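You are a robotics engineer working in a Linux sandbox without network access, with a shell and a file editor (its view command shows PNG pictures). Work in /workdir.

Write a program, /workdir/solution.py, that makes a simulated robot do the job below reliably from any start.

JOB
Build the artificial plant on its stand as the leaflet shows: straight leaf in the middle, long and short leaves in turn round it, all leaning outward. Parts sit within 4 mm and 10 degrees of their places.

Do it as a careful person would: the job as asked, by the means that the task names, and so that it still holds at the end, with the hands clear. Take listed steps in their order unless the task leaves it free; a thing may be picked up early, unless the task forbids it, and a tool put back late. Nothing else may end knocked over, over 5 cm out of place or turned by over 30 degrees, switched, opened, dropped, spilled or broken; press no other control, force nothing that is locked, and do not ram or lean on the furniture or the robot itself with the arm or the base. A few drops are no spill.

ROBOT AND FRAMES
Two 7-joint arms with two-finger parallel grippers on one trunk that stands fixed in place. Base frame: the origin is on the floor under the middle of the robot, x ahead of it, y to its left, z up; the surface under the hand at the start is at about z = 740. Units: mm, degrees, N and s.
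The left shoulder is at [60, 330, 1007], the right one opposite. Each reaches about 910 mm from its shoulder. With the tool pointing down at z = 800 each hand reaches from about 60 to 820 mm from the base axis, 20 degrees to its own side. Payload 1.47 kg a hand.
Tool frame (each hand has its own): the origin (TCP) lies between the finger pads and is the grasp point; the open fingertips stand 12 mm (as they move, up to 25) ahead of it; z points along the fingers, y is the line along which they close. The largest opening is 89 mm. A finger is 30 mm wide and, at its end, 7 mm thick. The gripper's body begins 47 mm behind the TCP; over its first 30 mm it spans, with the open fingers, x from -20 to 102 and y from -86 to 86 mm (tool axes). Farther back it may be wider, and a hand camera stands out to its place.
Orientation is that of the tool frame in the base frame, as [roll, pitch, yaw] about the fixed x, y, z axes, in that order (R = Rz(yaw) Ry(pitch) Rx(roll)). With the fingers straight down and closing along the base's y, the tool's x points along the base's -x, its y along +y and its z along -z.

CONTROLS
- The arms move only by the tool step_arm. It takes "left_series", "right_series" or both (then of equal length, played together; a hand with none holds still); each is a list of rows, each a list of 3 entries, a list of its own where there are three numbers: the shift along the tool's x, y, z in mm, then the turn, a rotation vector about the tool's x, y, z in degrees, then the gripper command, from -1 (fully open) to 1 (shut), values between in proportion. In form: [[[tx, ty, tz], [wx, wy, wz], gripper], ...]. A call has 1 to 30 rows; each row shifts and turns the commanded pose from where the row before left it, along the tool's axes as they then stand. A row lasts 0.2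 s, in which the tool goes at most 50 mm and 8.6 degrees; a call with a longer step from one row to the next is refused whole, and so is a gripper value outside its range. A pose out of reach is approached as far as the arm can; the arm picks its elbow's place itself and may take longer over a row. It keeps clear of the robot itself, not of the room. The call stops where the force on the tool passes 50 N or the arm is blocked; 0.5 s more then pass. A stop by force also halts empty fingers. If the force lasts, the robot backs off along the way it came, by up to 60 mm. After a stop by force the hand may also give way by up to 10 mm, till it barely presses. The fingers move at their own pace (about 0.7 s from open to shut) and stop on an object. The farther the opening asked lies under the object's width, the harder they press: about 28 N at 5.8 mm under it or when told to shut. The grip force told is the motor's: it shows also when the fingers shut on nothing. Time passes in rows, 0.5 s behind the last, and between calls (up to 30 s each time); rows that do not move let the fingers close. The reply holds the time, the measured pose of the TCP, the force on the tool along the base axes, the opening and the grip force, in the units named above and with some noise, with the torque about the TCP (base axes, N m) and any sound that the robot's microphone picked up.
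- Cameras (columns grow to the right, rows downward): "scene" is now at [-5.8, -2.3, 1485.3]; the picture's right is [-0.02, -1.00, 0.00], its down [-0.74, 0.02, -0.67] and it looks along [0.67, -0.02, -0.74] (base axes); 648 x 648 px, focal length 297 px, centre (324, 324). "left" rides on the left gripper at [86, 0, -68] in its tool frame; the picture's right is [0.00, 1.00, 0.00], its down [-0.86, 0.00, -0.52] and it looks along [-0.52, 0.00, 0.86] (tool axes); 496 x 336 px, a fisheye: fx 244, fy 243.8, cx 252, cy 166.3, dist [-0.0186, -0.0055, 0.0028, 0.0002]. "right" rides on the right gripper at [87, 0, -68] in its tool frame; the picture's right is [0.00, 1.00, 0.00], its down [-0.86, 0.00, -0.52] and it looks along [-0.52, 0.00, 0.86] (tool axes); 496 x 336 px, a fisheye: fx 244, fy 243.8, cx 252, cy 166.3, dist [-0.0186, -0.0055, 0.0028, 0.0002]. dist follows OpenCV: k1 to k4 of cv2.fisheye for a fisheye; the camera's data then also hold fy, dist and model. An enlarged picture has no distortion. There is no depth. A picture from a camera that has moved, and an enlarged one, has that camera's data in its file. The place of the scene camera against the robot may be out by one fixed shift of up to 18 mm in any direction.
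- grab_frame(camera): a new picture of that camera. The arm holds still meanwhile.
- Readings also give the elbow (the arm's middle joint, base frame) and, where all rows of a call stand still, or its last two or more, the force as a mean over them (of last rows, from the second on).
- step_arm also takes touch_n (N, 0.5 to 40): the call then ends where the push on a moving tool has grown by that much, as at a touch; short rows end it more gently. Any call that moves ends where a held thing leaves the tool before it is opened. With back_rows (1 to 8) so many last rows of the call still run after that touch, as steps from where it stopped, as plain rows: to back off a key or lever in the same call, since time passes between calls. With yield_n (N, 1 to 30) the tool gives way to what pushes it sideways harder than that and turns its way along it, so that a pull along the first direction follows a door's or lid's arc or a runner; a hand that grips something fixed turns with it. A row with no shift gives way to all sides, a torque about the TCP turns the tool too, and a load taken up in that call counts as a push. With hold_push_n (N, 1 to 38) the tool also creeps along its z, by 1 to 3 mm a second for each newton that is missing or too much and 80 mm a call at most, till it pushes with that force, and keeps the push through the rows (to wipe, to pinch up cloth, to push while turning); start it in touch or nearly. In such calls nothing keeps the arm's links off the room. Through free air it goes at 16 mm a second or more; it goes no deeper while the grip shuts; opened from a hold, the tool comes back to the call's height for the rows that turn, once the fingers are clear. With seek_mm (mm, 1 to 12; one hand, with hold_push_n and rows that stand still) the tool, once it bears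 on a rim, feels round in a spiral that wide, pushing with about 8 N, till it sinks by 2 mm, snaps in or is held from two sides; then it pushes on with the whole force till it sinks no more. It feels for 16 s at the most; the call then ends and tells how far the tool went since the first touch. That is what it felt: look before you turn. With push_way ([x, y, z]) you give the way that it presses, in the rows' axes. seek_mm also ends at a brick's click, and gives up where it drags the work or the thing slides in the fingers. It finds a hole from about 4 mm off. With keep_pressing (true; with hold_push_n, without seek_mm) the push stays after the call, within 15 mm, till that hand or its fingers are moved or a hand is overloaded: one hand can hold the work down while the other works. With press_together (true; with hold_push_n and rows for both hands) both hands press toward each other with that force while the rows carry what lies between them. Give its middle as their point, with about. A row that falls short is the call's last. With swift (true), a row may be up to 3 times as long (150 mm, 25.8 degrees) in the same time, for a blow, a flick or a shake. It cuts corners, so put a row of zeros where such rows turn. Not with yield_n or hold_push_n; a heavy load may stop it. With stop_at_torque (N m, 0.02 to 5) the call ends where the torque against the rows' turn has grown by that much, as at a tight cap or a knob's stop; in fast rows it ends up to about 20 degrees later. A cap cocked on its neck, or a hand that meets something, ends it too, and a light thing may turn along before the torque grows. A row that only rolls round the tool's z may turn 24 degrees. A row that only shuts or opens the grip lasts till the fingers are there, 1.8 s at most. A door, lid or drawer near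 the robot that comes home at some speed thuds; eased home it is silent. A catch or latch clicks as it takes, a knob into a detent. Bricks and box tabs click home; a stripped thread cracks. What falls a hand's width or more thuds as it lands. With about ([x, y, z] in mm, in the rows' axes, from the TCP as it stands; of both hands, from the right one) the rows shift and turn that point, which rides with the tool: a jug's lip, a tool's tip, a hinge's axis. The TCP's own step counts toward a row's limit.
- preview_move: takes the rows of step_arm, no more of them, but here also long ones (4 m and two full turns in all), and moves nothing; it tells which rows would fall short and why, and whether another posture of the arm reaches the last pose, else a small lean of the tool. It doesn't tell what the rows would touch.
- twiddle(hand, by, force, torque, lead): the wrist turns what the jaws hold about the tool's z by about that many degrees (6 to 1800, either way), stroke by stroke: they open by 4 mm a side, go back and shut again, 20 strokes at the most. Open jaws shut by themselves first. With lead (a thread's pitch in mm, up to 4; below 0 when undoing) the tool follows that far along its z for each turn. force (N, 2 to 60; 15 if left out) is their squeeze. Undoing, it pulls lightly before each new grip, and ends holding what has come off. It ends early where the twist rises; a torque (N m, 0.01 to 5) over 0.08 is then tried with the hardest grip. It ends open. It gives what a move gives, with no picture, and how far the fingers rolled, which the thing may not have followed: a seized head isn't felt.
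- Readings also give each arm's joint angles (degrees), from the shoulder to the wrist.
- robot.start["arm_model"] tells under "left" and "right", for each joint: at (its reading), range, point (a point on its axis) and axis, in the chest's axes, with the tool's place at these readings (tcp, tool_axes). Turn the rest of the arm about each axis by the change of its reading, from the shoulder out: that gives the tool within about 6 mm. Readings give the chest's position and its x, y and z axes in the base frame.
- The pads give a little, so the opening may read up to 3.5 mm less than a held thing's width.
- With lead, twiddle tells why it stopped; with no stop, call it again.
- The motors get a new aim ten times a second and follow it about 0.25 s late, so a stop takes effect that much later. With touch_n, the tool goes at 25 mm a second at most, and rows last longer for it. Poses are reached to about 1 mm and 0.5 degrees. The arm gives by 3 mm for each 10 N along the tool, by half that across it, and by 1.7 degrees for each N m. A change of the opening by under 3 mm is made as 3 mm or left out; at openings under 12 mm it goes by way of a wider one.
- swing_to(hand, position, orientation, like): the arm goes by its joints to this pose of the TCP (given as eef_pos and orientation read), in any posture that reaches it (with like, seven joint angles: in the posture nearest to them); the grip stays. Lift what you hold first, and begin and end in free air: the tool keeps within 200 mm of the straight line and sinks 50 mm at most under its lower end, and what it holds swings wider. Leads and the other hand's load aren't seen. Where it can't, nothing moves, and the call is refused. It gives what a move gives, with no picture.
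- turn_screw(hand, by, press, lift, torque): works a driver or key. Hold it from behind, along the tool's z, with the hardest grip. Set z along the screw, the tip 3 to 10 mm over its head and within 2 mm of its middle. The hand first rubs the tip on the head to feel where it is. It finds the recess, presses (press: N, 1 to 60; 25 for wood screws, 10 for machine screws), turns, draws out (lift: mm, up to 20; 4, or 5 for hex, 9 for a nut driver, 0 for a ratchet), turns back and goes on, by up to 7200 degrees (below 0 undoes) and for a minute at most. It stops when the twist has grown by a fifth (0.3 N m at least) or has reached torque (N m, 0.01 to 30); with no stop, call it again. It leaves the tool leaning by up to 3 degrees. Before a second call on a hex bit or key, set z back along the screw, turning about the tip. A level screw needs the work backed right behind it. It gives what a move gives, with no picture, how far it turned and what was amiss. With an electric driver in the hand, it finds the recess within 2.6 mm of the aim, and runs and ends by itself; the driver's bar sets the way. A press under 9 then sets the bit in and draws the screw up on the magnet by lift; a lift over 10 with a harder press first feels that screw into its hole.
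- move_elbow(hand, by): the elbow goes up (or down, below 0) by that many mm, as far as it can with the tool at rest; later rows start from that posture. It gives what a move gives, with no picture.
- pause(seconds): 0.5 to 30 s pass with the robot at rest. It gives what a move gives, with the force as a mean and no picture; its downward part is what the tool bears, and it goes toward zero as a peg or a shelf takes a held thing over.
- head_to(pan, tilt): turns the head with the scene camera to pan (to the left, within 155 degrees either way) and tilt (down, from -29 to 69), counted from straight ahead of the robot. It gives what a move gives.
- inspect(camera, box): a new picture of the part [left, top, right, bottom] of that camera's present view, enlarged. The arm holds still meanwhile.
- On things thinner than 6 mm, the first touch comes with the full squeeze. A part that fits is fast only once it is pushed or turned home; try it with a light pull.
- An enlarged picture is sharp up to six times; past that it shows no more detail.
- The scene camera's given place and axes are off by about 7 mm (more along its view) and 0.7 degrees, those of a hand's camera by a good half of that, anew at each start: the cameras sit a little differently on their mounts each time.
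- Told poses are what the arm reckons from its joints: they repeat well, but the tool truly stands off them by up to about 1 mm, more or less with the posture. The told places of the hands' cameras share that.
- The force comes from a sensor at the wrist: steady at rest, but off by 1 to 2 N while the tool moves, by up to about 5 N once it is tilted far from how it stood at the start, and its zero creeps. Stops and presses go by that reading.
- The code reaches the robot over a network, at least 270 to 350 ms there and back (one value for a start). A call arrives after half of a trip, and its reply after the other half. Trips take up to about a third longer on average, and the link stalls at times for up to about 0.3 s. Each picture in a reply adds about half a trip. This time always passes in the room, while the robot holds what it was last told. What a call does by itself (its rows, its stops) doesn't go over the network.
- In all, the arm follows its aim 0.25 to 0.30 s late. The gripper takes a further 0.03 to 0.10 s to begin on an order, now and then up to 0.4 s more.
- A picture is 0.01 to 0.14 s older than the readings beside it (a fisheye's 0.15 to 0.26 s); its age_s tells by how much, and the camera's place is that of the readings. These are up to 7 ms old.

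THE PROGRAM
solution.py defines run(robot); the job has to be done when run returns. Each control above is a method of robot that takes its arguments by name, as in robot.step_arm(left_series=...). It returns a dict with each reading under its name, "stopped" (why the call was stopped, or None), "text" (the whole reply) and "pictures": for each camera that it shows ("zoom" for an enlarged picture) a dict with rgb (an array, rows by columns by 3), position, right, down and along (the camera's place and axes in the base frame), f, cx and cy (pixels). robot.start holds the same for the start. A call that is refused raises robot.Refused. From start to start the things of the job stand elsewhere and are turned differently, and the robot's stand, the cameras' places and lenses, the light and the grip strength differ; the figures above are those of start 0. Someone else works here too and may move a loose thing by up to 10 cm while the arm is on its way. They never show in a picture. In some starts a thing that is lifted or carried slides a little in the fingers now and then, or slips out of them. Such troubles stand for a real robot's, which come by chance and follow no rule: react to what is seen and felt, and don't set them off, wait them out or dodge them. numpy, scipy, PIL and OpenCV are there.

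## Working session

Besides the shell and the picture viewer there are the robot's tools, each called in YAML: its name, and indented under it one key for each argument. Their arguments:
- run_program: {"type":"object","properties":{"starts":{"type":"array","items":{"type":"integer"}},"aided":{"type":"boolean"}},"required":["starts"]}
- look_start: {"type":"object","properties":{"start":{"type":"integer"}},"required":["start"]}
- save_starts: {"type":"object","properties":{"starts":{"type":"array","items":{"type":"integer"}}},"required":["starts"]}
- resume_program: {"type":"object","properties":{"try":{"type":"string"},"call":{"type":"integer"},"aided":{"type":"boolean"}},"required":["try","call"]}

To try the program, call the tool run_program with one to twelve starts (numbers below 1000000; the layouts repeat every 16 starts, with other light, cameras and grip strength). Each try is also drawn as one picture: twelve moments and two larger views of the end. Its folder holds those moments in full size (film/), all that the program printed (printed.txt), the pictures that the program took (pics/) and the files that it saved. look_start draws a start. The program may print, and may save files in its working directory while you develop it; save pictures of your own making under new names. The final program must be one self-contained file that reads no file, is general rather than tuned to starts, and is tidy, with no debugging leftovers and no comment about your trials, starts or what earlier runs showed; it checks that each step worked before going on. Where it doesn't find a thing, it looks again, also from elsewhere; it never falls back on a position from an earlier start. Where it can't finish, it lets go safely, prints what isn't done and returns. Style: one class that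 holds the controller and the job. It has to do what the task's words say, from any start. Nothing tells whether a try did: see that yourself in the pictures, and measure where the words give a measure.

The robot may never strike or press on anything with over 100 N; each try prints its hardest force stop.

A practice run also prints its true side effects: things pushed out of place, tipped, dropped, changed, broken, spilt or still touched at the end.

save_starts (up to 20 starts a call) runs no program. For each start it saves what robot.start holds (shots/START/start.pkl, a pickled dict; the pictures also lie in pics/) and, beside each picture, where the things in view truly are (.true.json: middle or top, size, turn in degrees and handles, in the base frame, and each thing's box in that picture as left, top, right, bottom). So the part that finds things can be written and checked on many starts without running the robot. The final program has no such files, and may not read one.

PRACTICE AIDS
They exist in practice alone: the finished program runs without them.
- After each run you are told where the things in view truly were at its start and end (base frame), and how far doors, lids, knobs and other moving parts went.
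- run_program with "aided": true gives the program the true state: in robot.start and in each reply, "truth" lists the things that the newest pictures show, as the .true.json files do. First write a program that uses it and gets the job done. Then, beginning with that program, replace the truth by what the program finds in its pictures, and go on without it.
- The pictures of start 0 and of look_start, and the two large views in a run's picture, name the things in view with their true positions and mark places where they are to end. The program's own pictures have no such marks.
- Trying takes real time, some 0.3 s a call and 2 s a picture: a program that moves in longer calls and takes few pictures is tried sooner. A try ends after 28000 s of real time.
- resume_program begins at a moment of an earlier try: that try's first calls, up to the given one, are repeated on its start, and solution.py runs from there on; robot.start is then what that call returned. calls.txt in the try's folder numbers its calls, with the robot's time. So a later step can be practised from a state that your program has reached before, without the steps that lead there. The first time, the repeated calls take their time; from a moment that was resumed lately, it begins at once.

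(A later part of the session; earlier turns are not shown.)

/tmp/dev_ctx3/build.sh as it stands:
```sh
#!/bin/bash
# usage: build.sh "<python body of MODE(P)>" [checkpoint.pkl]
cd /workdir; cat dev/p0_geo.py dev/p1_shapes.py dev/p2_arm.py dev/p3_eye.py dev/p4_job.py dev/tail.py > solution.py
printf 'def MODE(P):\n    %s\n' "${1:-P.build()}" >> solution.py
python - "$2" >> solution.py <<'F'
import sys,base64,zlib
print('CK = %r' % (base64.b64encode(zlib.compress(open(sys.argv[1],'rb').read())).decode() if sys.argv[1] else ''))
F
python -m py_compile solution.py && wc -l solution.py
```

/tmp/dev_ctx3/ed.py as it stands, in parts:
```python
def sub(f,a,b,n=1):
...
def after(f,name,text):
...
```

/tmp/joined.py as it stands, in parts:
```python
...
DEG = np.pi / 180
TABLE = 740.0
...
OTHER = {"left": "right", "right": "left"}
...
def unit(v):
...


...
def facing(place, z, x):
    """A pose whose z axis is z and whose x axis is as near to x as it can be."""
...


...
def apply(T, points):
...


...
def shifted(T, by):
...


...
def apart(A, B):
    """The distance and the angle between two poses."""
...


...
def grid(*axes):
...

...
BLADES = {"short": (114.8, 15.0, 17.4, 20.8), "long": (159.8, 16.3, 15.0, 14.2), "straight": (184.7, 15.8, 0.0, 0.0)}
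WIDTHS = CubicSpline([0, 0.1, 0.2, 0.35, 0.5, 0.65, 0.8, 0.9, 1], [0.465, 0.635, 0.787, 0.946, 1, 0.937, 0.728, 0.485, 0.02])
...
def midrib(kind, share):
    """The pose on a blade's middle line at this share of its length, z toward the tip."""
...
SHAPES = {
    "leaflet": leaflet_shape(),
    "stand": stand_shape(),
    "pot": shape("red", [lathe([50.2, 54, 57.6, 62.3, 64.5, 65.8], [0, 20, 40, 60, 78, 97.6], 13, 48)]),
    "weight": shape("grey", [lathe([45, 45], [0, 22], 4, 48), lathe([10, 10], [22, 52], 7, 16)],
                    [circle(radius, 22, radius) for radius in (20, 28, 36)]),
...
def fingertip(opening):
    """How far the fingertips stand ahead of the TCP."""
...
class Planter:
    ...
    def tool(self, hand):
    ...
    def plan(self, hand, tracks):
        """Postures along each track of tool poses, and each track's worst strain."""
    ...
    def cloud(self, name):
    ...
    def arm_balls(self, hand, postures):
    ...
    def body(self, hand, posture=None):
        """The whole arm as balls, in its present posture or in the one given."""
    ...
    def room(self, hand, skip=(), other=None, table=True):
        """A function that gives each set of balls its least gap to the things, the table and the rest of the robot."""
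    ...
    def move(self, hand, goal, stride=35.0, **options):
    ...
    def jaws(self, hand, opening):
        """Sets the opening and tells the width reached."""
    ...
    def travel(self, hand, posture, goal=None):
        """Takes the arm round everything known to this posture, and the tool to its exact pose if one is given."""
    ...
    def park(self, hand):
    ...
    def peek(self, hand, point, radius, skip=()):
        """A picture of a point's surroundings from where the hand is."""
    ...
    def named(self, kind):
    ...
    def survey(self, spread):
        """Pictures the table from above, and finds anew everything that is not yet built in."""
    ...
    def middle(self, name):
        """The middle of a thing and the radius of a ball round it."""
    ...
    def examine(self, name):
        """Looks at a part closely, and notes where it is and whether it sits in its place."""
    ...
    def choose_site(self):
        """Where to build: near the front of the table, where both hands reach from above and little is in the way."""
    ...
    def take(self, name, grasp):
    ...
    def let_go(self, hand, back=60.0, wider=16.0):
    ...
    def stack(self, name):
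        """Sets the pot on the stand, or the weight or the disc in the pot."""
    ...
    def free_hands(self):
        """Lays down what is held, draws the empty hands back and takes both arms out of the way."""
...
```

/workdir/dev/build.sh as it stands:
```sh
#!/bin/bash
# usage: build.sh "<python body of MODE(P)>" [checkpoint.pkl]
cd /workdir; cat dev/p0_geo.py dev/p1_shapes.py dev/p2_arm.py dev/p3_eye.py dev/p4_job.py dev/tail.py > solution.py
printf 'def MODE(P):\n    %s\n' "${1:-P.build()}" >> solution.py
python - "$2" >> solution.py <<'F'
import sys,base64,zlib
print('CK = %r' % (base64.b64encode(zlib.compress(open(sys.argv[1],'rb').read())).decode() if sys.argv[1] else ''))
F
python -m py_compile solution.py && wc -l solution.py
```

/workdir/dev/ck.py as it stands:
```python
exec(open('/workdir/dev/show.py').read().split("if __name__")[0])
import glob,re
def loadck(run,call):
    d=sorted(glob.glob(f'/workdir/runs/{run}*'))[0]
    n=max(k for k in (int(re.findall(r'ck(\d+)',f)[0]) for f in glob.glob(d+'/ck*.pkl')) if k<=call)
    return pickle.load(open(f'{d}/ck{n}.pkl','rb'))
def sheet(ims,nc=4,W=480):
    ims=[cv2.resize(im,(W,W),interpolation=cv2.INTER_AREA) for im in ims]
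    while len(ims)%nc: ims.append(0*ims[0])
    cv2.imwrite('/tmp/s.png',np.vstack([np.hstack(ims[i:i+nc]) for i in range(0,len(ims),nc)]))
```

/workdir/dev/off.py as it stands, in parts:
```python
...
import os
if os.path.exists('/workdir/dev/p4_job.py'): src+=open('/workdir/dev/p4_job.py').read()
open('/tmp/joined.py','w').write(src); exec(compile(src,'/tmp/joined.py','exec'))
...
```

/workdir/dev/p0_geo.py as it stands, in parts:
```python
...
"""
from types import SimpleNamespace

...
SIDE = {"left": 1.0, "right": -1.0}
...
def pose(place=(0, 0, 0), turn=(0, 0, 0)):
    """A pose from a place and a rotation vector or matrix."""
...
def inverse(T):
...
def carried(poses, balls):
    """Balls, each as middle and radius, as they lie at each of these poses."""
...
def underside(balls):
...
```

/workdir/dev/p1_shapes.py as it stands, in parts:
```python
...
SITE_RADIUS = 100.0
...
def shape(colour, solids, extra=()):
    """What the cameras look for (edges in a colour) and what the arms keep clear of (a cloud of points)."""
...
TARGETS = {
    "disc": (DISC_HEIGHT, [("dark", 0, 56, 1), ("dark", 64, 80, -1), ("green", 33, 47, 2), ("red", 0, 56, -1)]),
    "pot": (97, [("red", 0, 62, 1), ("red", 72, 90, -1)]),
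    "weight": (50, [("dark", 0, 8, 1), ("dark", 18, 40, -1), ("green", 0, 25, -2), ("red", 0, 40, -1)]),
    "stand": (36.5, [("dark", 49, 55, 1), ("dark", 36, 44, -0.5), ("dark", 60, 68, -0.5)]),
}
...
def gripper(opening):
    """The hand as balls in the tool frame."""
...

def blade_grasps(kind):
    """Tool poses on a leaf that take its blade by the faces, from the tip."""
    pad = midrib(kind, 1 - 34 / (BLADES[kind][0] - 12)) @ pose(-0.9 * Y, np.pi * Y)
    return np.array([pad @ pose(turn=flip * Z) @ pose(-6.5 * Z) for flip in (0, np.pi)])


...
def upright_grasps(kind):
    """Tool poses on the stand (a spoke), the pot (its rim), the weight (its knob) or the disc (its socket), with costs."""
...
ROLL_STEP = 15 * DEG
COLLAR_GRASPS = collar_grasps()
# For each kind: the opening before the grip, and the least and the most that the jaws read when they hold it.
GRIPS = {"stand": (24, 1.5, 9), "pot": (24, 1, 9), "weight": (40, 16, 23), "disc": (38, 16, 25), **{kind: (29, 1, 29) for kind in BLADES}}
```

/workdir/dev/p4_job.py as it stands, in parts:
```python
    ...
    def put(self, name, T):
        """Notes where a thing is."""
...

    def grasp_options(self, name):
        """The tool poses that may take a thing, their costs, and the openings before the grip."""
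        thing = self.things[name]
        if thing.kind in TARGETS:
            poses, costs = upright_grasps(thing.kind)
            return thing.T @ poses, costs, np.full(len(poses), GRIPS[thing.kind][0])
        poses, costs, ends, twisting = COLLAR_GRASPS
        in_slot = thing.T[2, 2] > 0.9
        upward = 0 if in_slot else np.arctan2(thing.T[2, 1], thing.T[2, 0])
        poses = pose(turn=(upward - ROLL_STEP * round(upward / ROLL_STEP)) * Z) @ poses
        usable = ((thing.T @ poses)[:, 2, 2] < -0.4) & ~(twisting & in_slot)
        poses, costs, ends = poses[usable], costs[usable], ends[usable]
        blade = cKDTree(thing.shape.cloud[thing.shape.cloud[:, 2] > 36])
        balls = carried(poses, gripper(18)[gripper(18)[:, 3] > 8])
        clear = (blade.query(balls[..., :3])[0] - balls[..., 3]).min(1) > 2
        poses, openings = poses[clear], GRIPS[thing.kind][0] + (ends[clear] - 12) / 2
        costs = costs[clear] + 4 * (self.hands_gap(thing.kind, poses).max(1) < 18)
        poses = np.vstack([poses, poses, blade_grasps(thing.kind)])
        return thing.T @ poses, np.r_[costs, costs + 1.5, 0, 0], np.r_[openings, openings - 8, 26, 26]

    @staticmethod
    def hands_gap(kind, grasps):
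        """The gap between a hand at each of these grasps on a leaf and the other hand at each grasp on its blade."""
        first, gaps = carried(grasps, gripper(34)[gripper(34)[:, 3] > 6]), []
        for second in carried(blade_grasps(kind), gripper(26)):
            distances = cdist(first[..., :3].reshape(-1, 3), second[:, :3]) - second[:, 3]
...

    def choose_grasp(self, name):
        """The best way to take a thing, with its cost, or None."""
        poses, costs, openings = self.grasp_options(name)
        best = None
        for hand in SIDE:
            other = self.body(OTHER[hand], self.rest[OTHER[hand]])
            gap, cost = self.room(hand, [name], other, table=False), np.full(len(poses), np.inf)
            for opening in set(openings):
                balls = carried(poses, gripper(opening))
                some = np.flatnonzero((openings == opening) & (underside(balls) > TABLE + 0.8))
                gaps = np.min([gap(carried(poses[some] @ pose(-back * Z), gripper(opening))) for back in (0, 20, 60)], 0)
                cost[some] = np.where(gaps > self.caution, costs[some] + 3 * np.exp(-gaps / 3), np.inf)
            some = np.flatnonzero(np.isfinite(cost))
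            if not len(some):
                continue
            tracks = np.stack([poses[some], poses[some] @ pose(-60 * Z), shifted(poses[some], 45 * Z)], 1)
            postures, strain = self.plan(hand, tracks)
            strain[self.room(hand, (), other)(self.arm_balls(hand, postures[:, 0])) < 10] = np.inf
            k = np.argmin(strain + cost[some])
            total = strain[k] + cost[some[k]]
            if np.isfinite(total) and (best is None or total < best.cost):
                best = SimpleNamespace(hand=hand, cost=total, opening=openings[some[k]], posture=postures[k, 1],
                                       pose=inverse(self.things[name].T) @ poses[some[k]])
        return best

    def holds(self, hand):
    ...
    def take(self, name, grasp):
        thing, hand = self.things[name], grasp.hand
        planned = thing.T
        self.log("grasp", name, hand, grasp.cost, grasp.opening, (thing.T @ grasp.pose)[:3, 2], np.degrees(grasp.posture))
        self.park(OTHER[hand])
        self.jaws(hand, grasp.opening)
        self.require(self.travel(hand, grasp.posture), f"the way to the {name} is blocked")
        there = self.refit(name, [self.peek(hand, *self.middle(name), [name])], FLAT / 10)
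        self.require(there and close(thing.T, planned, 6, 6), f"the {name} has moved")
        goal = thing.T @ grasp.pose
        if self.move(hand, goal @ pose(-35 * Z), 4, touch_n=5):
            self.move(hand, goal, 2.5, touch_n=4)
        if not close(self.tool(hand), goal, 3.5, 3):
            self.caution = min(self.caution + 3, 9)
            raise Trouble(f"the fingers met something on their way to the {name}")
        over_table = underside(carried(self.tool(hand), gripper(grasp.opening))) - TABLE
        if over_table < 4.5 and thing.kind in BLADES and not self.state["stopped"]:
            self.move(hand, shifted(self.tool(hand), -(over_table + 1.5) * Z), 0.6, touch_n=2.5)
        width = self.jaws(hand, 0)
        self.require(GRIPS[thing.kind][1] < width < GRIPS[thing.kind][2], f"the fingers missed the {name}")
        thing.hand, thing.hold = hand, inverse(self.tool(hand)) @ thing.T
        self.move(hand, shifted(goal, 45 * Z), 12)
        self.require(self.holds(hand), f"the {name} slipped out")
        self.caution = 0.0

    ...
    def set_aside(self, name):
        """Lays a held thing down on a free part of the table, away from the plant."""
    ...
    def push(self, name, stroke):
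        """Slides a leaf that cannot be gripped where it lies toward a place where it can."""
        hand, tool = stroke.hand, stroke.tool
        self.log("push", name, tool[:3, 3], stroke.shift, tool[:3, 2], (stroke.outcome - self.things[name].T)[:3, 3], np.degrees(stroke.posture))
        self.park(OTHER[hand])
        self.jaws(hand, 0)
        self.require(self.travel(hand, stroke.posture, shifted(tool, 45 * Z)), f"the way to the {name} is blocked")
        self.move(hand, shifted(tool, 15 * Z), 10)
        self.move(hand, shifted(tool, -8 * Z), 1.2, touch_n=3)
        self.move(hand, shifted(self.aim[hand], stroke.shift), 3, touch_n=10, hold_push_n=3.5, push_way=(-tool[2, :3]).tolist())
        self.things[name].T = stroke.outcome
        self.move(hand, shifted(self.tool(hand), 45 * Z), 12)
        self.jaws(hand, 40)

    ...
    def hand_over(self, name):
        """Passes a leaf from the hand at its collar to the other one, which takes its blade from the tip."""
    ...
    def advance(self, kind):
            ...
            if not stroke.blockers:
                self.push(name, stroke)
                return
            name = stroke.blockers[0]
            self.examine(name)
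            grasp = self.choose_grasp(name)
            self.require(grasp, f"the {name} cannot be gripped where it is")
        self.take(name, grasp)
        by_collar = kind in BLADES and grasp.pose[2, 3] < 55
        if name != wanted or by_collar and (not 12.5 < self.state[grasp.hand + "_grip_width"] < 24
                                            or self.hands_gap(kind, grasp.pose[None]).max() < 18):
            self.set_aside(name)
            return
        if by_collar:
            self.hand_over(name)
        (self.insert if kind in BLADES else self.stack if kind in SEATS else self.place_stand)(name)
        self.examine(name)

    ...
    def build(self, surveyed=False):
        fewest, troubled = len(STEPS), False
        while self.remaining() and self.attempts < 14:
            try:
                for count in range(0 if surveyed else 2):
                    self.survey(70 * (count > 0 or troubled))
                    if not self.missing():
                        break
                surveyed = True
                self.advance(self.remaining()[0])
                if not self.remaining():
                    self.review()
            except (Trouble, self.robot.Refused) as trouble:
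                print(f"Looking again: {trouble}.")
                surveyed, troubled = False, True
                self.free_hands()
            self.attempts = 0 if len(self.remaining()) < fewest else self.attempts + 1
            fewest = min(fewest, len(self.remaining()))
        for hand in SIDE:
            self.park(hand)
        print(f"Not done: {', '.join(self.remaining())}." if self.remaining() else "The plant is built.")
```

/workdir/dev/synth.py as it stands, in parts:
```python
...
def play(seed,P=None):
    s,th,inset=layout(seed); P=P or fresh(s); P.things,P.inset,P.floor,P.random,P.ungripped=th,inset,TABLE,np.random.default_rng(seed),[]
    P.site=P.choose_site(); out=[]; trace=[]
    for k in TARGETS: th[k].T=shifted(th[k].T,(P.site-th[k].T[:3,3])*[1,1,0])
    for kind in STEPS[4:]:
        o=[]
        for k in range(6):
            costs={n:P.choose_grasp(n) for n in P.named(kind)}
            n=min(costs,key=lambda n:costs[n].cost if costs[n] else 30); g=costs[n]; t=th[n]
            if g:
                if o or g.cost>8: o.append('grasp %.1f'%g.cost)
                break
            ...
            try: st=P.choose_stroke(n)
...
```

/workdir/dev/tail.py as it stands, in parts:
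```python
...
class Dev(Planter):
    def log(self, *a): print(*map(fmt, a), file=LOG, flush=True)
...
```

```bash
cd /workdir; dev/seg 022_start38 362 378 170; dev/sum 022_start38 370 470; dev/seg 021_start43 320 331 170;  dev/sum 021_start43 325 420
```

```text
 #362 step r 16 [ 406.8 8.6 1097.1] [ 34 9 3 85 16 95 -55] w 30.8 F [-0.5 -0.4 -0.1] off 0.71 0.28 
 #363 step r 14 [ 524.5 -123.3 1081. ] [ 18 22 -14 77 40 107 -19] w 30.8 F [-0.4 -0.7 0. ] off 0.66 0.23 
 #364 shot 99 right
rack again 0.36 [-1.6 -1. 0. ] 1.08
rack again 0.47 [-0.4 -0. 0. ] 0.57
planted short [[0.54 -0.69 0.97] [0.01 -2.15 1.60]]
== advance [short] @ 364
 #365 step r 18 [ 330.7 -499.9 1149.5] [ 0 -31 -22 113 -11 96 -20] w 30.8 F [-0.3 -0.4 -0.2] off 0.87 0.24 
 #366 step l 19 [671.1 391.9 956.5] [ -4 22 -17 101 61 62 -88] w 28.1 F [-0.2 -0.5 0.2] off 2.40 0.24 
 #367 shot 100 left
 #368 step l 13 [665.6 215.8 974.2] [ 34 14 -24 108 -2 36 -51] w 28.1 F [-0.1 -0.2 -0.9] off 0.72 0.21 
 #369 shot 101 left
rack again 0.00 [0. 0. 0.] 0.00
rack again 0.47 [ 1. -2. 0.] 0.84
leaf 0.54 0 1136 1096 [747. 256. 752.] [-0.9 0.3 -0. ] 2 short 0.67
grasp short leaf 3 left 7.93 21.00 [ 0.1 -0.3 -1. ] [ 0.2 63.2 0. 44.3 18.3 69.1 -28.3]
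 #370 step l 1 [665.6 215.7 974.3] [ 34 14 -24 108 -2 36 -51] w 20.8 F [-0.1 -0.2 -0.7] 
 #371 step l 11 [788.9 262.8 831. ] [ 5 64 -13 43 30 72 -32] w 20.8 F [-0.4 -0.1 -0.9] off 1.36 0.15 
 #372 shot 102 left
refit short leaf 3 1 0.63 [-0.2 0.1 0. ] 0.08
 #373 step l 7 T [789.5 257.5 806.6] [ 6 66 -12 44 30 69 -32] w 20.8 F [-0.3 -0.2 -0.8] off 1.00 0.23 
 #374 step l 14 T [791.6 247.8 779.3] [ 6 69 -11 42 30 67 -32] w 20.8 F [-0.3 0.2 -0.2] stopped in row 14 (left hand): the force on the tool changed by as much as was ask
TROUBLE the fingers met something on their way to the short leaf 3 @ 374
 #375 step l 4 [787.4 262.4 827.3] [ 5 64 -12 44 29 70 -32] w 20.8 F [-0.5 -0.4 -1. ] off 0.75 0.14 
 #376 step l 30 [ 365. 501. 1150.] [ -1 -25 -21 109 -7 94 -23] w 20.8 F [-0.2 -0.4 -1.4] 
 #377 step l 2 [ 329.4 499.3 1150.9] [ -3 -31 -19 113 -10 96 -21] w 20.8 F [-0.3 -0.2 -1.1] off 1.29 0.10 
 #378 step r 1 [ 330.7 -499.7 1149.6] [ 0 -31 -22 113 -11 96 -20] w 30.8 F [-0.4 -0.3 0.1] off 0.00 0.00 
== survey [70] @ 378
TROUBLE the fingers met something on their way to the short 3 @ 374 | survey [70] @ 378 | push [short 3] @ 422 | grasp short l 3 | insert [short 3] @ 455 | 
 #320 step l 19 [ 714.6 213.8 1019.8] [ 25 25 -18 82 3 56 -72] w 30.7 F [ 0.3 0. -1.8] off 1.02 0.28 
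 #321 shot 93 left
 #322 step l 16 [711.4 350.6 973.1] [ -1 25 -14 94 57 58 -72] w 30.7 F [ 0.1 0.4 -2.5] off 1.20 0.18 
 #323 shot 94 left
rack again 0.00 [0. 0. 0.] 0.00
rack again 0.32 [-1.7 2. 0. ] 0.06
leaf 0.54 0 1125 1109 [775. 244. 824.] [-0.3 -0. -1. ] 2 short 0.62
refit short leaf 3 2 0.62 [ 0. 0. -0.] 0.12
grasp short leaf 3 left 8.26 37.00 [ 0.3 -0.7 -0.7] [-10.1 44.8 0. 84.7 61.9 57. 65.8]
 #324 step l 1 [711.3 351. 972.8] [ -1 25 -14 94 57 58 -72] w 36.9 F [ 0. 0.3 -2.4] 
 #325 step l 23 [751.3 354.5 877.5] [ -3 44 -17 82 73 66 60] w 36.9 F [-0.2 0.1 -2.5] off 0.52 0.22 
 #326 step l 3 [735.8 302.3 833.2] [ 2 46 -18 84 73 65 63] w 36.9 F [-0.2 0.2 -2. ] off 0.28 0.15 
 #327 shot 95 left
refit short leaf 3 1 0.56 [-0.8 -0.7 0. ] 0.25
 #328 step l 7 T [742.3 285.2 816.5] [ 3 48 -16 83 74 62 63] w 36.9 F [-0.5 0. -2. ] off 1.44 0.14 
 #329 step l 15 T [752.1 262.1 796.4] [ 4 52 -15 80 76 60 63] w 36.9 F [-0.1 0. -1.7] stopped in row 15 (left hand): the force on the tool changed by as much as was asked
TROUBLE the fingers met something on their way to the short leaf 3 @ 329
 #330 step l 4 [736.3 297.3 828.6] [ 2 46 -16 84 73 63 63] w 36.9 F [ 0.2 0.2 -2.4] off 0.93 0.10 
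 #331 step l 30 [ 364. 492.5 1138.8] [ -2 -26 -22 112 -4 93 -18] w 36.9 F [ 0.2 0.4 -1.1] 
TROUBLE the fingers met something on their way to the short 3 @ 329 | survey [70] @ 333 | grasp short l 3 | insert [short 3] @ 401 | inserted 21.06 | 
```

```bash
ps aux | grep synth | head -3; cat /tmp/synth1.txt
```

```text
agent     8023  0.0  0.0   4320  2672 ?        S    23:31   0:00 grep synth
```

```bash
cd /workdir; export OMP_NUM_THREADS=1 OPENBLAS_NUM_THREADS=1; cat > /tmp/h.py <<'E'
__name__='x'
exec(open('/workdir/dev/synth.py').read())
for k in BLADES:
    for sign in (1,-1):
        Ts=[T for T in REST[k] if T[2,1]*sign>0.6]
        rows=[]
        for T in Ts:
            c=apply(T,SHAPES[k].cloud); T=shifted(T,(TABLE-c[:,2].min())*Z); r=[]
            for s in (.1,.2,.35,.5,.65,.8,.9):
                h=BLADES[k][1]*WIDTHS(s); e=apply(T@midrib(k,s),[[h,-.16*h,0],[-h,-.16*h,0]])[:,2]-TABLE; r.append(sorted(e))
            rows.append(r)
        print(k,sign,len(Ts),'of',len(REST[k]),*np.median(rows,0).round().astype(int))
E
python /tmp/h.py; cat /tmp/synth1.txt
```

```text
short 1 36 of 38 [4 5] [3 3] [1 2] [1 1] [1 2] [3 4] [5 6]
short -1 2 of 38 [11 18] [11 19] [10 20] [ 9 20] [ 8 17] [ 6 13] [4 9]
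long 1 29 of 38 [5 6] [3 4] [1 3] [1 2] [1 2] [2 3] [4 4]
long -1 9 of 38 [ 7 18] [ 6 19] [ 4 21] [ 3 20] [ 1 18] [ 1 13] [0 9]
straight 1 3 of 14 [5 5] [4 4] [3 3] [2 2] [1 1] [1 1] [0 0]
straight -1 11 of 14 [ 7 10] [ 6 10] [ 5 10] [ 4 10] [3 8] [2 6] [1 4]
```

```bash
cd /workdir; export OMP_NUM_THREADS=1 OPENBLAS_NUM_THREADS=1; cat > /tmp/mode.txt <<'E'
name = min(P.named("short"), key=lambda n: P.middle(n)[0][0]); hand = "left"
    for test, share, tilt, arg in [("drag", .5, 0, 3.5), ("drag", .5, 40, 3.5), ("pinch", .85, 0, 0), ("pinch", .75, 0, 0), ("pinch", .85, 45, 0), ("pinch", .65, 45, 0)]:
        P.examine(name); t = P.things[name]; T0 = t.T
        rib = t.T @ midrib(t.kind, share); P.park(OTHER[hand])
        along = unit(rib[:3, 2] * [1, 1, 0]); w0 = 0 if test == "drag" else 36
        tools = np.array([facing(rib[:3, 3], -Z - np.tan(tilt * DEG) * along, s * along) for s in (1, -1)])
        tips = grid([-15, 15], [0], [fingertip(20)]) @ tools[:, :3, :3].swapaxes(1, 2)
        low = tips[[0, 1], tips[..., 2].argmin(1)] if tilt else tips.mean(1) - 15 * along * (test == "pinch")
        tools[:, :3, 3] = rib[:3, 3] * [1, 1, 0] + TABLE * Z - low
        q, strain = P.plan(hand, np.stack([shifted(tools, 50 * Z), tools], 1)); k = np.argmin(strain)
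        P.log("TEST", test, share, tilt, "rib height", rib[2, 3] - TABLE, "y", t.T[:3, 1], strain)
        if not np.isfinite(strain[k]): continue
        P.jaws(hand, w0); P.travel(hand, q[k, 0]); P.move(hand, shifted(tools[k], 15 * Z), 10); P.move(hand, shifted(tools[k], -5 * Z), 1, touch_n=3)
        if test == "drag":
            P.move(hand, shifted(P.aim[hand], 40 * along), 2, touch_n=10, hold_push_n=arg, push_way=(-tools[k][2, :3]).tolist())
            P.move(hand, shifted(P.tool(hand), 45 * Z), 12); P.jaws(hand, 40)
        else:
            w = P.jaws(hand, 0); A = P.tool(hand)
            P.move(hand, shifted(A, 30 * Z), 6); P.move(hand, shifted(A, 30 * Z - 30 * along), 10)
            P.log("WIDTH", w, P.state[hand + "_grip_width"]); P.peek(hand, *P.middle(name), [name])
            P.move(hand, shifted(A, -30 * along), 2.5, touch_n=4); P.let_go(hand)
        P.examine(name); P.log("MOVED", (P.things[name].T - T0)[:3, 3], apart(P.things[name].T, T0)[1] / DEG)
E
dev/build.sh "$(cat /tmp/mode.txt)" runs/022_start48/ck61.pkl
```

```text
1710 solution.py
```

resume_program:
  try: "022_start48"
  call: 61

```text
start 48: the program ran to its end; ended at 409 s after 115 calls; force stops 0; side effects: none; picture: runs/024_start48/film.png
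truly, at the start (base frame, mm): three-legged plant stand middle [705.0, -63.0, 774.0], turned -90.0 degrees; clay pot middle [679.0, 103.0, 789.0], turned 15.0 degrees; cement weight middle [525.0, 340.0, 766.0], turned -4.0 degrees; pebble disc middle [537.0, -178.0, 761.0], turned 92.0 degrees; long leaf middle [713.0, -238.0, 748.0], turned -25.0 degrees; short leaf middle [664.0, 306.0, 751.0], turned 99.0 degrees; long leaf middle [681.0, -372.0, 746.0], turned -32.0 degrees; short leaf middle [919.0, 213.0, 751.0], turned 178.0 degrees; long leaf middle [759.0, -462.0, 748.0], turned -108.0 degrees; short leaf middle [487.0, 29.0, 751.0], turned 87.0 degrees; straight leaf middle [900.0, -493.0, 745.0], turned -32.0 degrees; short leaf rack middle [805.0, 185.0, 754.0], turned -90.0 degrees
truly, at the end (base frame, mm): three-legged plant stand middle [705.0, -63.0, 774.0], turned -90.0 degrees; clay pot middle [679.0, 103.0, 789.0], turned 15.0 degrees; cement weight middle [525.0, 340.0, 766.0], turned -4.0 degrees; pebble disc middle [537.0, -178.0, 761.0], turned 92.0 degrees; long leaf middle [713.0, -238.0, 748.0], turned -25.0 degrees; short leaf middle [664.0, 306.0, 751.0], turned 99.0 degrees; long leaf middle [681.0, -372.0, 746.0], turned -32.0 degrees; long leaf middle [759.0, -462.0, 748.0], turned -108.0 degrees; short leaf middle [577.0, 1.0, 751.0], turned 79.0 degrees; straight leaf middle [900.0, -493.0, 745.0], turned -32.0 degrees; short leaf rack middle [805.0, 185.0, 754.0], turned -90.0 degrees; long leaf rack middle [775.0, -320.0, 754.0], turned -90.0 degrees; plant leaflet middle [952.0, -107.0, 873.0], turned -89.0 degrees
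```

```bash
cd /workdir; dev/lg 024_start48 all | grep "^TEST\|^WIDTH\|^MOVED\| T \[" | cut -c1-130; cat /tmp/synth1.txt
```

```text
TEST drag 0.50 0 rib height 3.30 y [-0.3 0. 0.9] [0.9 0.4]
 #72 step l 20 T [472.8 29.6 769. ] [ 15 27 21 119 -16 37 45] w 0.0 F [0. 0. 1.] stopped in row 14 (left hand): the force on the t
 #73 step l 20 T [432.6 31.4 767.9] [ 16 22 22 127 -15 33 47] w 0.0 F [ 1.2 -0.2 2.9] off 1.24 0.12 
MOVED [-1.8 -0.7 0.8] 0.89
TEST drag 0.50 40 rib height 2.94 y [-0.3 0. 0.9] [1.5 1.7]
 #87 step l 21 T [465.9 28.9 772.8] [ 30 20 10 132 -106 26 -45] w 0.0 F [0.2 0.7 0.9] stopped in row 16 (left hand): the force on 
 #88 step l 20 T [426.3 31.5 771.6] [ 32 17 12 138 -106 28 -41] w 0.0 F [1.4 0.8 3.3] off 1.16 0.26 
MOVED [-1. 0.7 0. ] 0.48
TEST pinch 0.85 0 rib height 5.40 y [-0.3 0. 0.9] [1. 0.6]
 #103 step l 21 T [415.3 32.4 764.8] [ 27 20 12 130 -8 31 42] w 36.1 F [-0.4 0. 0.3] stopped in row 18 (left hand): the force on t
WIDTH 16.70 16.70
 #108 step l 13 T [445.3 30.9 765.2] [ 26 23 12 124 -8 33 40] w 16.7 F [-0.4 0.4 1.1] off 0.49 0.10 
MOVED [30.4 -1. 0.3] 0.64
TEST pinch 0.75 0 rib height 4.30 y [-0.3 0. 0.9] [0.9 0.5]
 #122 step l 21 T [457.5 29.9 764.7] [ 26 24 11 122 -8 34 39] w 36.5 F [-0.1 0. 0.3] stopped in row 18 (left hand): the force on t
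WIDTH 9.90 0.00
 #127 step l 13 T [489.3 29.7 770.7] [ 26 27 10 116 -8 37 37] w 0.0 F [-0.1 -0.1 0.2] off 0.96 0.32 
MOVED [ 0.7 -20.3 0.1] 6.76
TEST pinch 0.85 45 rib height 6.00 y [-0.3 0.1 0.9] [1.8 2.3]
 #142 step l 20 T [456.6 22.6 768.3] [ 40 20 2 134 -123 26 -32] w 36.1 F [0.4 0.8 1.1] stopped in row 19 (left hand): the force on
WIDTH 19.80 19.80
 #147 step l 12 T [486.6 17.3 768.6] [ 38 24 1 129 -122 24 -34] w 19.4 F [0.8 1.2 2.3] off 0.38 0.10 
MOVED [29.7 -6.2 0.1] 0.46
TEST pinch 0.65 45 rib height 3.43 y [-0.3 0.1 0.9] [1.9 2.2]
 #163 step l 20 T [508.9 13.5 768.1] [ 36 26 1 124 -123 22 -36] w 35.3 F [-0.1 0.9 0.5] stopped in row 18 (left hand): the force o
WIDTH 27.70 27.70
 #168 step l 12 T [538.5 7.7 768.5] [ 34 30 1 119 -121 20 -40] w 27.7 F [-0.8 1.1 2.4] off 0.30 0.10 
MOVED [29.3 -5.5 0.1] 0.19
13 | 14 | long leaf 2 [307.  27.][1.  0.2] push push push push push push ENDLESS | straight leaf 1 [ 897. -296.][-0.4 -0.9] push grasp 1.7 | 317s
14 | 2 | short leaf 1 [890. 316.][-0.6 -0.7] push grasp 2.0 | straight leaf 1 [ 892. -518.][-0.  1.] push grasp 1.3 | 22s
19 | 9 | short leaf 3 [882. 443.][ 0.6 -0.7] push grasp 1.3 | 19s
20 | 14 | straight leaf 1 [ 822. -327.][-0.2  1. ] push grasp 1.3 | 19s
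```

```bash
cd /workdir; export OMP_NUM_THREADS=1 OPENBLAS_NUM_THREADS=1; dev/lg 024_start48 all | grep -A1 "^WIDTH" | cut -c1-130; python dev/show.py 024_start48 $(dev/lg 024_start48 all | grep -A1 "^WIDTH" | grep shot | awk '{print $3"r"}' | paste -sd,) 330 4
```

```text
WIDTH 16.70 16.70
 #107 shot 10 left
--
WIDTH 9.90 0.00
 #126 shot 15 left
--
WIDTH 19.80 19.80
 #146 shot 20 left
--
WIDTH 27.70 27.70
 #167 shot 25 left
```

View /tmp/s.png

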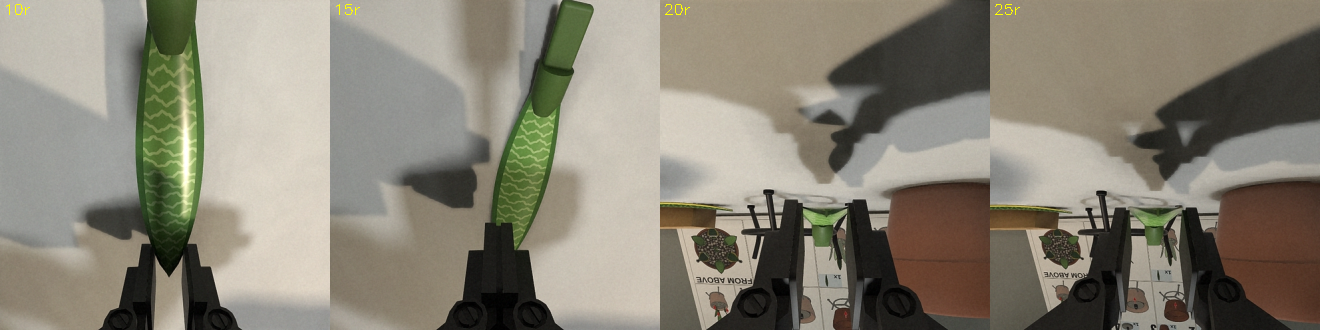

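```bash
cd /workdir; export OMP_NUM_THREADS=1 OPENBLAS_NUM_THREADS=1; cat dev/ed.py; cat /tmp/synth1.txt | tail -n +5; pkill -f synth.py; cp -r dev /tmp/dev_022
```

```text
def sub(f,a,b,n=1):
    f='/workdir/dev/'+f; s=open(f).read(); assert s.count(a)>=1,(f,a); open(f,'w').write(s.replace(a,b) if n==0 else s.replace(a,b,n))
def put(f,name,text):
    """replace method or function `name` by text"""
    import re
    f='/workdir/dev/'+f; s=open(f).read()
    m=re.search(r'^( *)(@staticmethod\n *)?def %s\('%name,s,re.M); assert m,name
    ind=m.group(1); e=re.compile(r'\n\n+(?= {0,%d}\S)'%len(ind)).search(s,m.end())
    end=e.start() if e else len(s.rstrip('\n'))
    if text.strip(): s=s[:m.start()]+text.strip('\n')+s[end:]
    else: s=s[:m.start()].rstrip('\n')+s[end:]
    open(f,'w').write(s)
def after(f,name,text):
    import re
    g='/workdir/dev/'+f; s=open(g).read()
    m=re.search(r'^( *)(@staticmethod\n *)?def %s\('%name,s,re.M); assert m,name
    ind=m.group(1); e=re.compile(r'\n\n+(?= {0,%d}\S)'%len(ind)).search(s,m.end())
    end=e.start() if e else len(s.rstrip('\n'))
    open(g,'w').write(s[:end]+('\n\n' if ind else '\n\n\n')+text.strip('\n')+s[end:])
21 | 4 | short leaf 1 [862. 437.][-0.1 -0.9] push grasp 1.5 | short leaf 3 [757. 218.][-0.9 -0.2] push grasp 0.5 | 51s
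22 | 12 | short leaf 3 [911. 259.][-0.1  0.9] push push grasp 7.1 | 29s
23 | 0 | straight leaf 1 [ 944. -398.][-0.9 -0.4] push grasp 3.3 | 25s
```

```bash
cd /workdir; export OMP_NUM_THREADS=1 OPENBLAS_NUM_THREADS=1; python - <<'E'
exec(open('dev/ed.py').read())
after('p1_shapes.py','blade_grasps','''
def edge_grasps(kind, T):
    """Tool poses that pinch the blade of a leaf lying at T from above, edge to edge, each with its cost and opening."""
    grasps = []
    for share, tilt, side in grid([0.2, 0.35, 0.5, 0.65, 0.85], np.radians([10, -10, 25, -25, 40, -40, 55, -55]), [1, -1]):
        rib, halves = T @ midrib(kind, share), BLADES[kind][1] * WIDTHS(share + np.array([0, -0.15, 0.15]))
        along = unit(rib[:3, 2] * [1, 1, 0])
        tool = facing(0 * Z, np.tan(tilt) * along - Z, side * along)
        corners = apply(tool, grid([-15, 15], [0], [fingertip(20)]))
        height = apply(rib, halves[0] * grid([-1, 1], [-0.16], [0]))[:, 2].min() - TABLE
        place = [*rib[:2, 3], TABLE + max(height - 8, 1.5)]
        cost = 7 + max(4 - height, 0) / 2 + 2 * (tool[2, 0] < -0.3)
        grasps.append((shifted(tool, place - corners[corners[:, 2].argmin()]), cost, 2 * round(halves.max()) + 10))
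    return [np.array(column) for column in zip(*grasps)]
''')
sub('p1_shapes.py','(29, 1, 29) for kind in BLADES','(29, 1, 36) for kind in BLADES')
put('p4_job.py','grasp_options','''
    def grasp_options(self, name):
        """The ways to take a thing, in groups: the spot that is gripped, tool poses, costs, openings before the grip."""
        thing = self.things[name]
        if thing.kind in TARGETS:
            poses, costs = upright_grasps(thing.kind)
            return [("top", thing.T @ poses, costs, np.full(len(poses), GRIPS[thing.kind][0]))]
        poses, costs, ends, twisting = COLLAR_GRASPS
        in_slot = thing.T[2, 2] > 0.9
        upward = 0 if in_slot else np.arctan2(thing.T[2, 1], thing.T[2, 0])
        poses = pose(turn=(upward - ROLL_STEP * round(upward / ROLL_STEP)) * Z) @ poses
        usable = ((thing.T @ poses)[:, 2, 2] < -0.4) & ~(twisting & in_slot)
        poses, costs, ends = poses[usable], costs[usable], ends[usable]
        blade = cKDTree(thing.shape.cloud[thing.shape.cloud[:, 2] > 36])
        balls = carried(poses, gripper(18)[gripper(18)[:, 3] > 8])
        clear = (blade.query(balls[..., :3])[0] - balls[..., 3]).min(1) > 2
        poses, openings = poses[clear], GRIPS[thing.kind][0] + (ends[clear] - 12) / 2
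        costs = costs[clear] + 4 * (self.hands_gap(thing.kind, poses).max(1) < 18)
        options = [("tip", thing.T @ blade_grasps(thing.kind), np.zeros(2), np.full(2, 26)),
                   ("collar", thing.T @ poses, costs, openings), ("collar", thing.T @ poses, costs + 1.5, openings - 8)]
        if abs(thing.T[2, 2]) < 0.6 and self.attempts % 3 < 2:
            poses, costs, openings = edge_grasps(thing.kind, thing.T)
            options.append(("edges", poses, costs + self.random.random(len(costs)), openings))
        return options
''')
put('p4_job.py','choose_grasp','''
    def choose_grasp(self, name):
        """The best way to take a thing, with its cost, or None."""
        best = None
        for (spot, poses, costs, openings), hand in product(self.grasp_options(name), SIDE):
            other = self.body(OTHER[hand], self.rest[OTHER[hand]])
            gap, cost = self.room(hand, [name], other, table=False), np.full(len(poses), np.inf)
            hopeful = costs < (best.cost if best else np.inf)
            for opening in np.unique(openings[hopeful]):
                some = np.flatnonzero(hopeful & (openings == opening))
                some = some[underside(carried(poses[some], gripper(opening))) > TABLE + 0.8]
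                gaps = np.min([gap(carried(poses[some] @ pose(-back * Z), gripper(opening))) for back in (0, 20, 60)], 0)
                cost[some] = np.where(gaps > self.caution, costs[some] + 3 * np.exp(-gaps / 3), np.inf)
            some = np.flatnonzero(cost < (best.cost if best else np.inf))
            if not len(some):
                continue
            tracks = np.stack([poses[some], poses[some] @ pose(-60 * Z), shifted(poses[some], 45 * Z)], 1)
            postures, strain = self.plan(hand, tracks)
            strain[self.room(hand, (), other)(self.arm_balls(hand, postures[:, 0])) < 10] = np.inf
            k = np.argmin(strain + cost[some])
            if strain[k] + cost[some[k]] < (best.cost if best else np.inf):
                best = SimpleNamespace(hand=hand, spot=spot, cost=strain[k] + cost[some[k]], opening=openings[some[k]],
                                       posture=postures[k, 1], pose=inverse(self.things[name].T) @ poses[some[k]])
        return best
''')
sub('p0_geo.py','from types import','from itertools import product\nfrom types import')
sub('p4_job.py','''        by_collar = kind in BLADES and grasp.pose[2, 3] < 55
        if name != wanted or by_collar and (not 12.5 < self.state[grasp.hand + "_grip_width"] < 24
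                                            or self.hands_gap(kind, grasp.pose[None]).max() < 18):
            self.set_aside(name)
            return
        if by_collar:
            self.hand_over(name)
''','''        poor_grip = grasp.spot == "edges" or grasp.spot == "collar" and (
            not 12.5 < self.state[grasp.hand + "_grip_width"] < 24 or self.hands_gap(kind, grasp.pose[None]).max() < 18)
        if name != wanted or poor_grip:
            self.set_aside(name)
            return
        if grasp.spot == "collar":
            self.hand_over(name)
''')
sub('p4_job.py','self.log("grasp", name, hand, grasp.cost,','self.log("grasp", name, hand, grasp.cost, grasp.spot,')
sub('p4_job.py','stroke.shift), 3, touch_n=10','stroke.shift), 2, touch_n=10')
sub('p4_job.py','self.attempts < 14','self.attempts < 20')
# synth: skip leaves on the site, emulate edge moves
s=open('dev/synth.py').read()
s=s.replace("        o=[]\n        for k in range(6):\n","        o=[]\n        for k in range(6):\n            P.attempts=k\n")
s=s.replace("if o or g.cost>8: o.append('grasp %.1f'%g.cost)","if o or g.cost>7: o.append('%s %.1f'%(g.spot,g.cost)+('' if o else f' {n} {t.T[:2,3].round()}{t.T[:2,2]}'))")
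s=s.replace("    for k in TARGETS: th[k].T=","    for n,t in th.items():\n        if t.kind in BLADES and np.hypot(*(P.cloud(n)-P.site)[:,:2].T).min()<SITE_RADIUS: t.T=shifted(t.T,(np.sign(t.T[1,3])*600-t.T[1,3])*Y+100*X)\n    for k in TARGETS: th[k].T=")
open('dev/synth.py','w').write(s)
E
time timeout 500 python dev/synth.py 12,0,1,7,8,10,22,23,2,3,4
```

```text
12 | 9 | edges 8.0 short leaf 2 [942. 333.][-0.9  0.3] | 7s
0 | 13 | short leaf 1 [803. 356.][-0.   0.9] push collar 1.9 | 13s
1 | 7 | short leaf 2 [902. 429.][-0.6 -0.8] push collar 1.8 | edges 7.8 long leaf 1 [ 679. -399.][-0.3  0.9] | 17s
7 | 15 | straight leaf 1 [ 859. -411.][0.2 1. ] push collar 2.0 | 10s
8 | 11 | straight leaf 1 [ 934. -327.][-0.5 -0.9] push collar 2.0 | 10s
10 | 12 | short leaf 1 [930. 390.][-0.5 -0.8] push collar 1.0 | 14s
22 | 12 | short leaf 3 [911. 259.][-0.1  0.9] push push push push collar 1.0 | 28s
23 | 0 | edges 9.1 straight leaf 1 [ 944. -398.][-0.9 -0.4] | 11s
real	2m12.708s
user	2m5.234s
sys	0m5.186s
```

```bash
cd /workdir; export OMP_NUM_THREADS=1 OPENBLAS_NUM_THREADS=1; (nohup python dev/synth.py 24 170 > /tmp/synth2.txt 2>&1 &) ; cat > /tmp/mode.txt <<'E'
P.survey(0); P.site = P.choose_site(); old = P.grasp_options
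    P.grasp_options = lambda n: [o for o in old(n) if o[0] == "edges"]
    for name in [n for n, t in P.things.items() if t.kind in BLADES]:
        try:
            P.examine(name); g = P.choose_grasp(name)
            P.log("EDGE", name, P.things[name].T[:3, 3], P.things[name].T[:3, 1], P.things[name].T[:3, 2], g and apply(g.pose, 25 * Z))
            if not g: continue
            P.take(name, g); P.log("WIDTH", P.state[g.hand + "_grip_width"]); P.set_aside(name); T0 = P.things[name].T
            P.examine(name); P.log("LANDED", (P.things[name].T - T0)[:3, 3], apart(P.things[name].T, T0)[1] / DEG)
        except Trouble:
            P.free_hands()
E
dev/build.sh "$(cat /tmp/mode.txt)"
```

```text
1718 solution.py
```

run_program:
  starts: [0,4,6,14]

```text
start 0: the program ran to its end; ended at 425 s after 181 calls; force stops 0; side effects: none; picture: runs/025_start0/film.png
truly, at the start (base frame, mm): three-legged plant stand middle [705.0, -63.0, 774.0], turned -90.0 degrees; clay pot middle [679.0, 103.0, 789.0], turned 15.0 degrees; cement weight middle [525.0, 340.0, 766.0], turned -4.0 degrees; pebble disc middle [537.0, -179.0, 761.0], turned 92.0 degrees; long leaf middle [713.0, -238.0, 748.0], turned -25.0 degrees; short leaf middle [664.0, 306.0, 751.0], turned 99.0 degrees; long leaf middle [681.0, -372.0, 746.0], turned -32.0 degrees; short leaf middle [919.0, 213.0, 751.0], turned 178.0 degrees; long leaf middle [759.0, -462.0, 748.0], turned -108.0 degrees; short leaf middle [487.0, 29.0, 751.0], turned 87.0 degrees; straight leaf middle [900.0, -493.0, 745.0], turned -32.0 degrees
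truly, at the end (base frame, mm): three-legged plant stand middle [705.0, -63.0, 774.0], turned -90.0 degrees; clay pot middle [679.0, 103.0, 789.0], turned 15.0 degrees; cement weight middle [525.0, 340.0, 766.0], turned -4.0 degrees; pebble disc middle [537.0, -179.0, 761.0], turned 92.0 degrees; long leaf middle [650.0, -310.0, 748.0], turned -10.0 degrees; short leaf middle [665.0, 305.0, 751.0], turned 99.0 degrees; long leaf middle [611.0, -532.0, 746.0], turned 18.0 degrees; short leaf middle [919.0, 213.0, 751.0], turned 178.0 degrees; long leaf middle [504.0, -520.0, 748.0], turned -157.0 degrees; short leaf middle [483.0, -334.0, 751.0], turned 81.0 degrees; straight leaf middle [900.0, -493.0, 745.0], turned -32.0 degrees; long leaf rack middle [775.0, -320.0, 754.0], turned -90.0 degrees

start 4: the program ran to its end; ended at 457 s after 186 calls; force stops 0; side effects: none; picture: runs/025_start4/film.png
truly, at the start (base frame, mm): three-legged plant stand middle [700.0, 99.0, 774.0], turned -96.0 degrees; clay pot middle [542.0, 300.0, 789.0], turned 11.0 degrees; cement weight middle [533.0, 520.0, 766.0], turned -146.0 degrees; pebble disc middle [466.0, -163.0, 761.0], turned -19.0 degrees; long leaf middle [603.0, -38.0, 748.0], turned -119.0 degrees; short leaf middle [679.0, 543.0, 751.0], turned -103.0 degrees; long leaf middle [803.0, -144.0, 746.0], turned -165.0 degrees; short leaf middle [690.0, 384.0, 751.0], turned 157.0 degrees; long leaf middle [720.0, -352.0, 748.0], turned -48.0 degrees; short leaf middle [757.0, 154.0, 746.0], turned 44.0 degrees; straight leaf middle [585.0, -315.0, 745.0], turned 6.0 degrees; long leaf rack middle [725.0, -170.0, 754.0], turned -90.0 degrees
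truly, at the end (base frame, mm): three-legged plant stand middle [700.0, 99.0, 774.0], turned -96.0 degrees; clay pot middle [542.0, 300.0, 789.0], turned 11.0 degrees; cement weight middle [533.0, 520.0, 766.0], turned -146.0 degrees; pebble disc middle [466.0, -163.0, 761.0], turned -19.0 degrees; long leaf middle [600.0, -45.0, 748.0], turned -130.0 degrees; short leaf middle [686.0, 525.0, 751.0], turned -66.0 degrees; long leaf middle [803.0, -144.0, 746.0], turned -165.0 degrees; short leaf middle [423.0, 548.0, 751.0], turned 149.0 degrees; long leaf middle [695.0, -398.0, 748.0], turned -87.0 degrees; short leaf middle [757.0, 154.0, 746.0], turned 44.0 degrees; straight leaf middle [430.0, -406.0, 745.0], turned 38.0 degrees; short leaf rack middle [743.0, 321.0, 754.0], turned -89.0 degrees; plant leaflet middle [918.0, 94.0, 873.0], turned -91.0 degrees; long leaf rack middle [725.0, -170.0, 754.0], turned -90.0 degrees

start 6: the program ran to its end; ended at 429 s after 178 calls; force stops 0; side effects: none; picture: runs/025_start6/film.png
truly, at the start (base frame, mm): three-legged plant stand middle [650.0, -103.0, 774.0], turned -92.0 degrees; clay pot middle [574.0, 53.0, 789.0], turned 4.0 degrees; cement weight middle [576.0, 230.0, 766.0], turned -50.0 degrees; pebble disc middle [465.0, -228.0, 761.0], turned 48.0 degrees; long leaf middle [646.0, -209.0, 746.0], turned -140.0 degrees; short leaf middle [749.0, 255.0, 751.0], turned 72.0 degrees; long leaf middle [717.0, -391.0, 836.0], turned 85.0 degrees; short leaf middle [699.0, 118.0, 751.0], turned -17.0 degrees; long leaf middle [522.0, -401.0, 746.0], turned -56.0 degrees; short leaf middle [744.0, -49.0, 745.0], turned -11.0 degrees; straight leaf middle [571.0, -461.0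, 745.0], turned 151.0 degrees; short leaf rack middle [755.0, 135.0, 754.0], turned -90.0 degrees
truly, at the end (base frame, mm): three-legged plant stand middle [650.0, -103.0, 774.0], turned -92.0 degrees; clay pot middle [574.0, 53.0, 789.0], turned 4.0 degrees; cement weight middle [576.0, 230.0, 766.0], turned -50.0 degrees; pebble disc middle [465.0, -228.0, 761.0], turned 48.0 degrees; long leaf middle [600.0, -294.0, 748.0], turned 23.0 degrees; short leaf middle [650.0, 426.0, 751.0], turned 62.0 degrees; long leaf middle [717.0, -391.0, 836.0], turned 85.0 degrees; short leaf middle [699.0, 118.0, 751.0], turned -17.0 degrees; long leaf middle [436.0, -439.0, 746.0], turned -56.0 degrees; short leaf middle [744.0, -49.0, 745.0], turned -11.0 degrees; straight leaf middle [541.0, -556.0, 745.0], turned 79.0 degrees; long leaf rack middle [700.0, -417.0, 754.0], turned -95.0 degrees

start 14: the program ran to its end; ended at 492 s after 199 calls; force stops 0; side effects: none; picture: runs/025_start14/film.png
truly, at the start (base frame, mm): three-legged plant stand middle [588.0, 28.0, 774.0], turned -38.0 degrees; clay pot middle [616.0, 230.0, 789.0], turned -90.0 degrees; cement weight middle [458.0, 292.0, 766.0], turned 58.0 degrees; pebble disc middle [541.0, -155.0, 761.0], turned 88.0 degrees; long leaf middle [773.0, -58.0, 748.0], turned -168.0 degrees; short leaf middle [653.0, 380.0, 751.0], turned -37.0 degrees; long leaf middle [615.0, -306.0, 750.0], turned 133.0 degrees; short leaf middle [779.0, 324.0, 814.0], turned 80.0 degrees; long leaf middle [513.0, -260.0, 748.0], turned -91.0 degrees; short leaf middle [761.0, 134.0, 751.0], turned 121.0 degrees; straight leaf middle [558.0, -365.0, 745.0], turned -19.0 degrees; long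 leaf rack middle [724.0, -229.0, 754.0], turned -100.0 degrees
truly, at the end (base frame, mm): three-legged plant stand middle [588.0, 28.0, 774.0], turned -38.0 degrees; clay pot middle [616.0, 230.0, 789.0], turned -90.0 degrees; cement weight middle [458.0, 292.0, 766.0], turned 58.0 degrees; pebble disc middle [541.0, -155.0, 761.0], turned 88.0 degrees; long leaf middle [453.0, 526.0, 748.0], turned -176.0 degrees; short leaf middle [653.0, 380.0, 751.0], turned -42.0 degrees; long leaf middle [442.0, -420.0, 748.0], turned 140.0 degrees; short leaf middle [779.0, 324.0, 814.0], turned 80.0 degrees; long leaf middle [747.0, 62.0, 746.0], turned 138.0 degrees; short leaf middle [761.0, 134.0, 751.0], turned 121.0 degrees; straight leaf middle [357.0, -456.0, 745.0], turned -40.0 degrees
```

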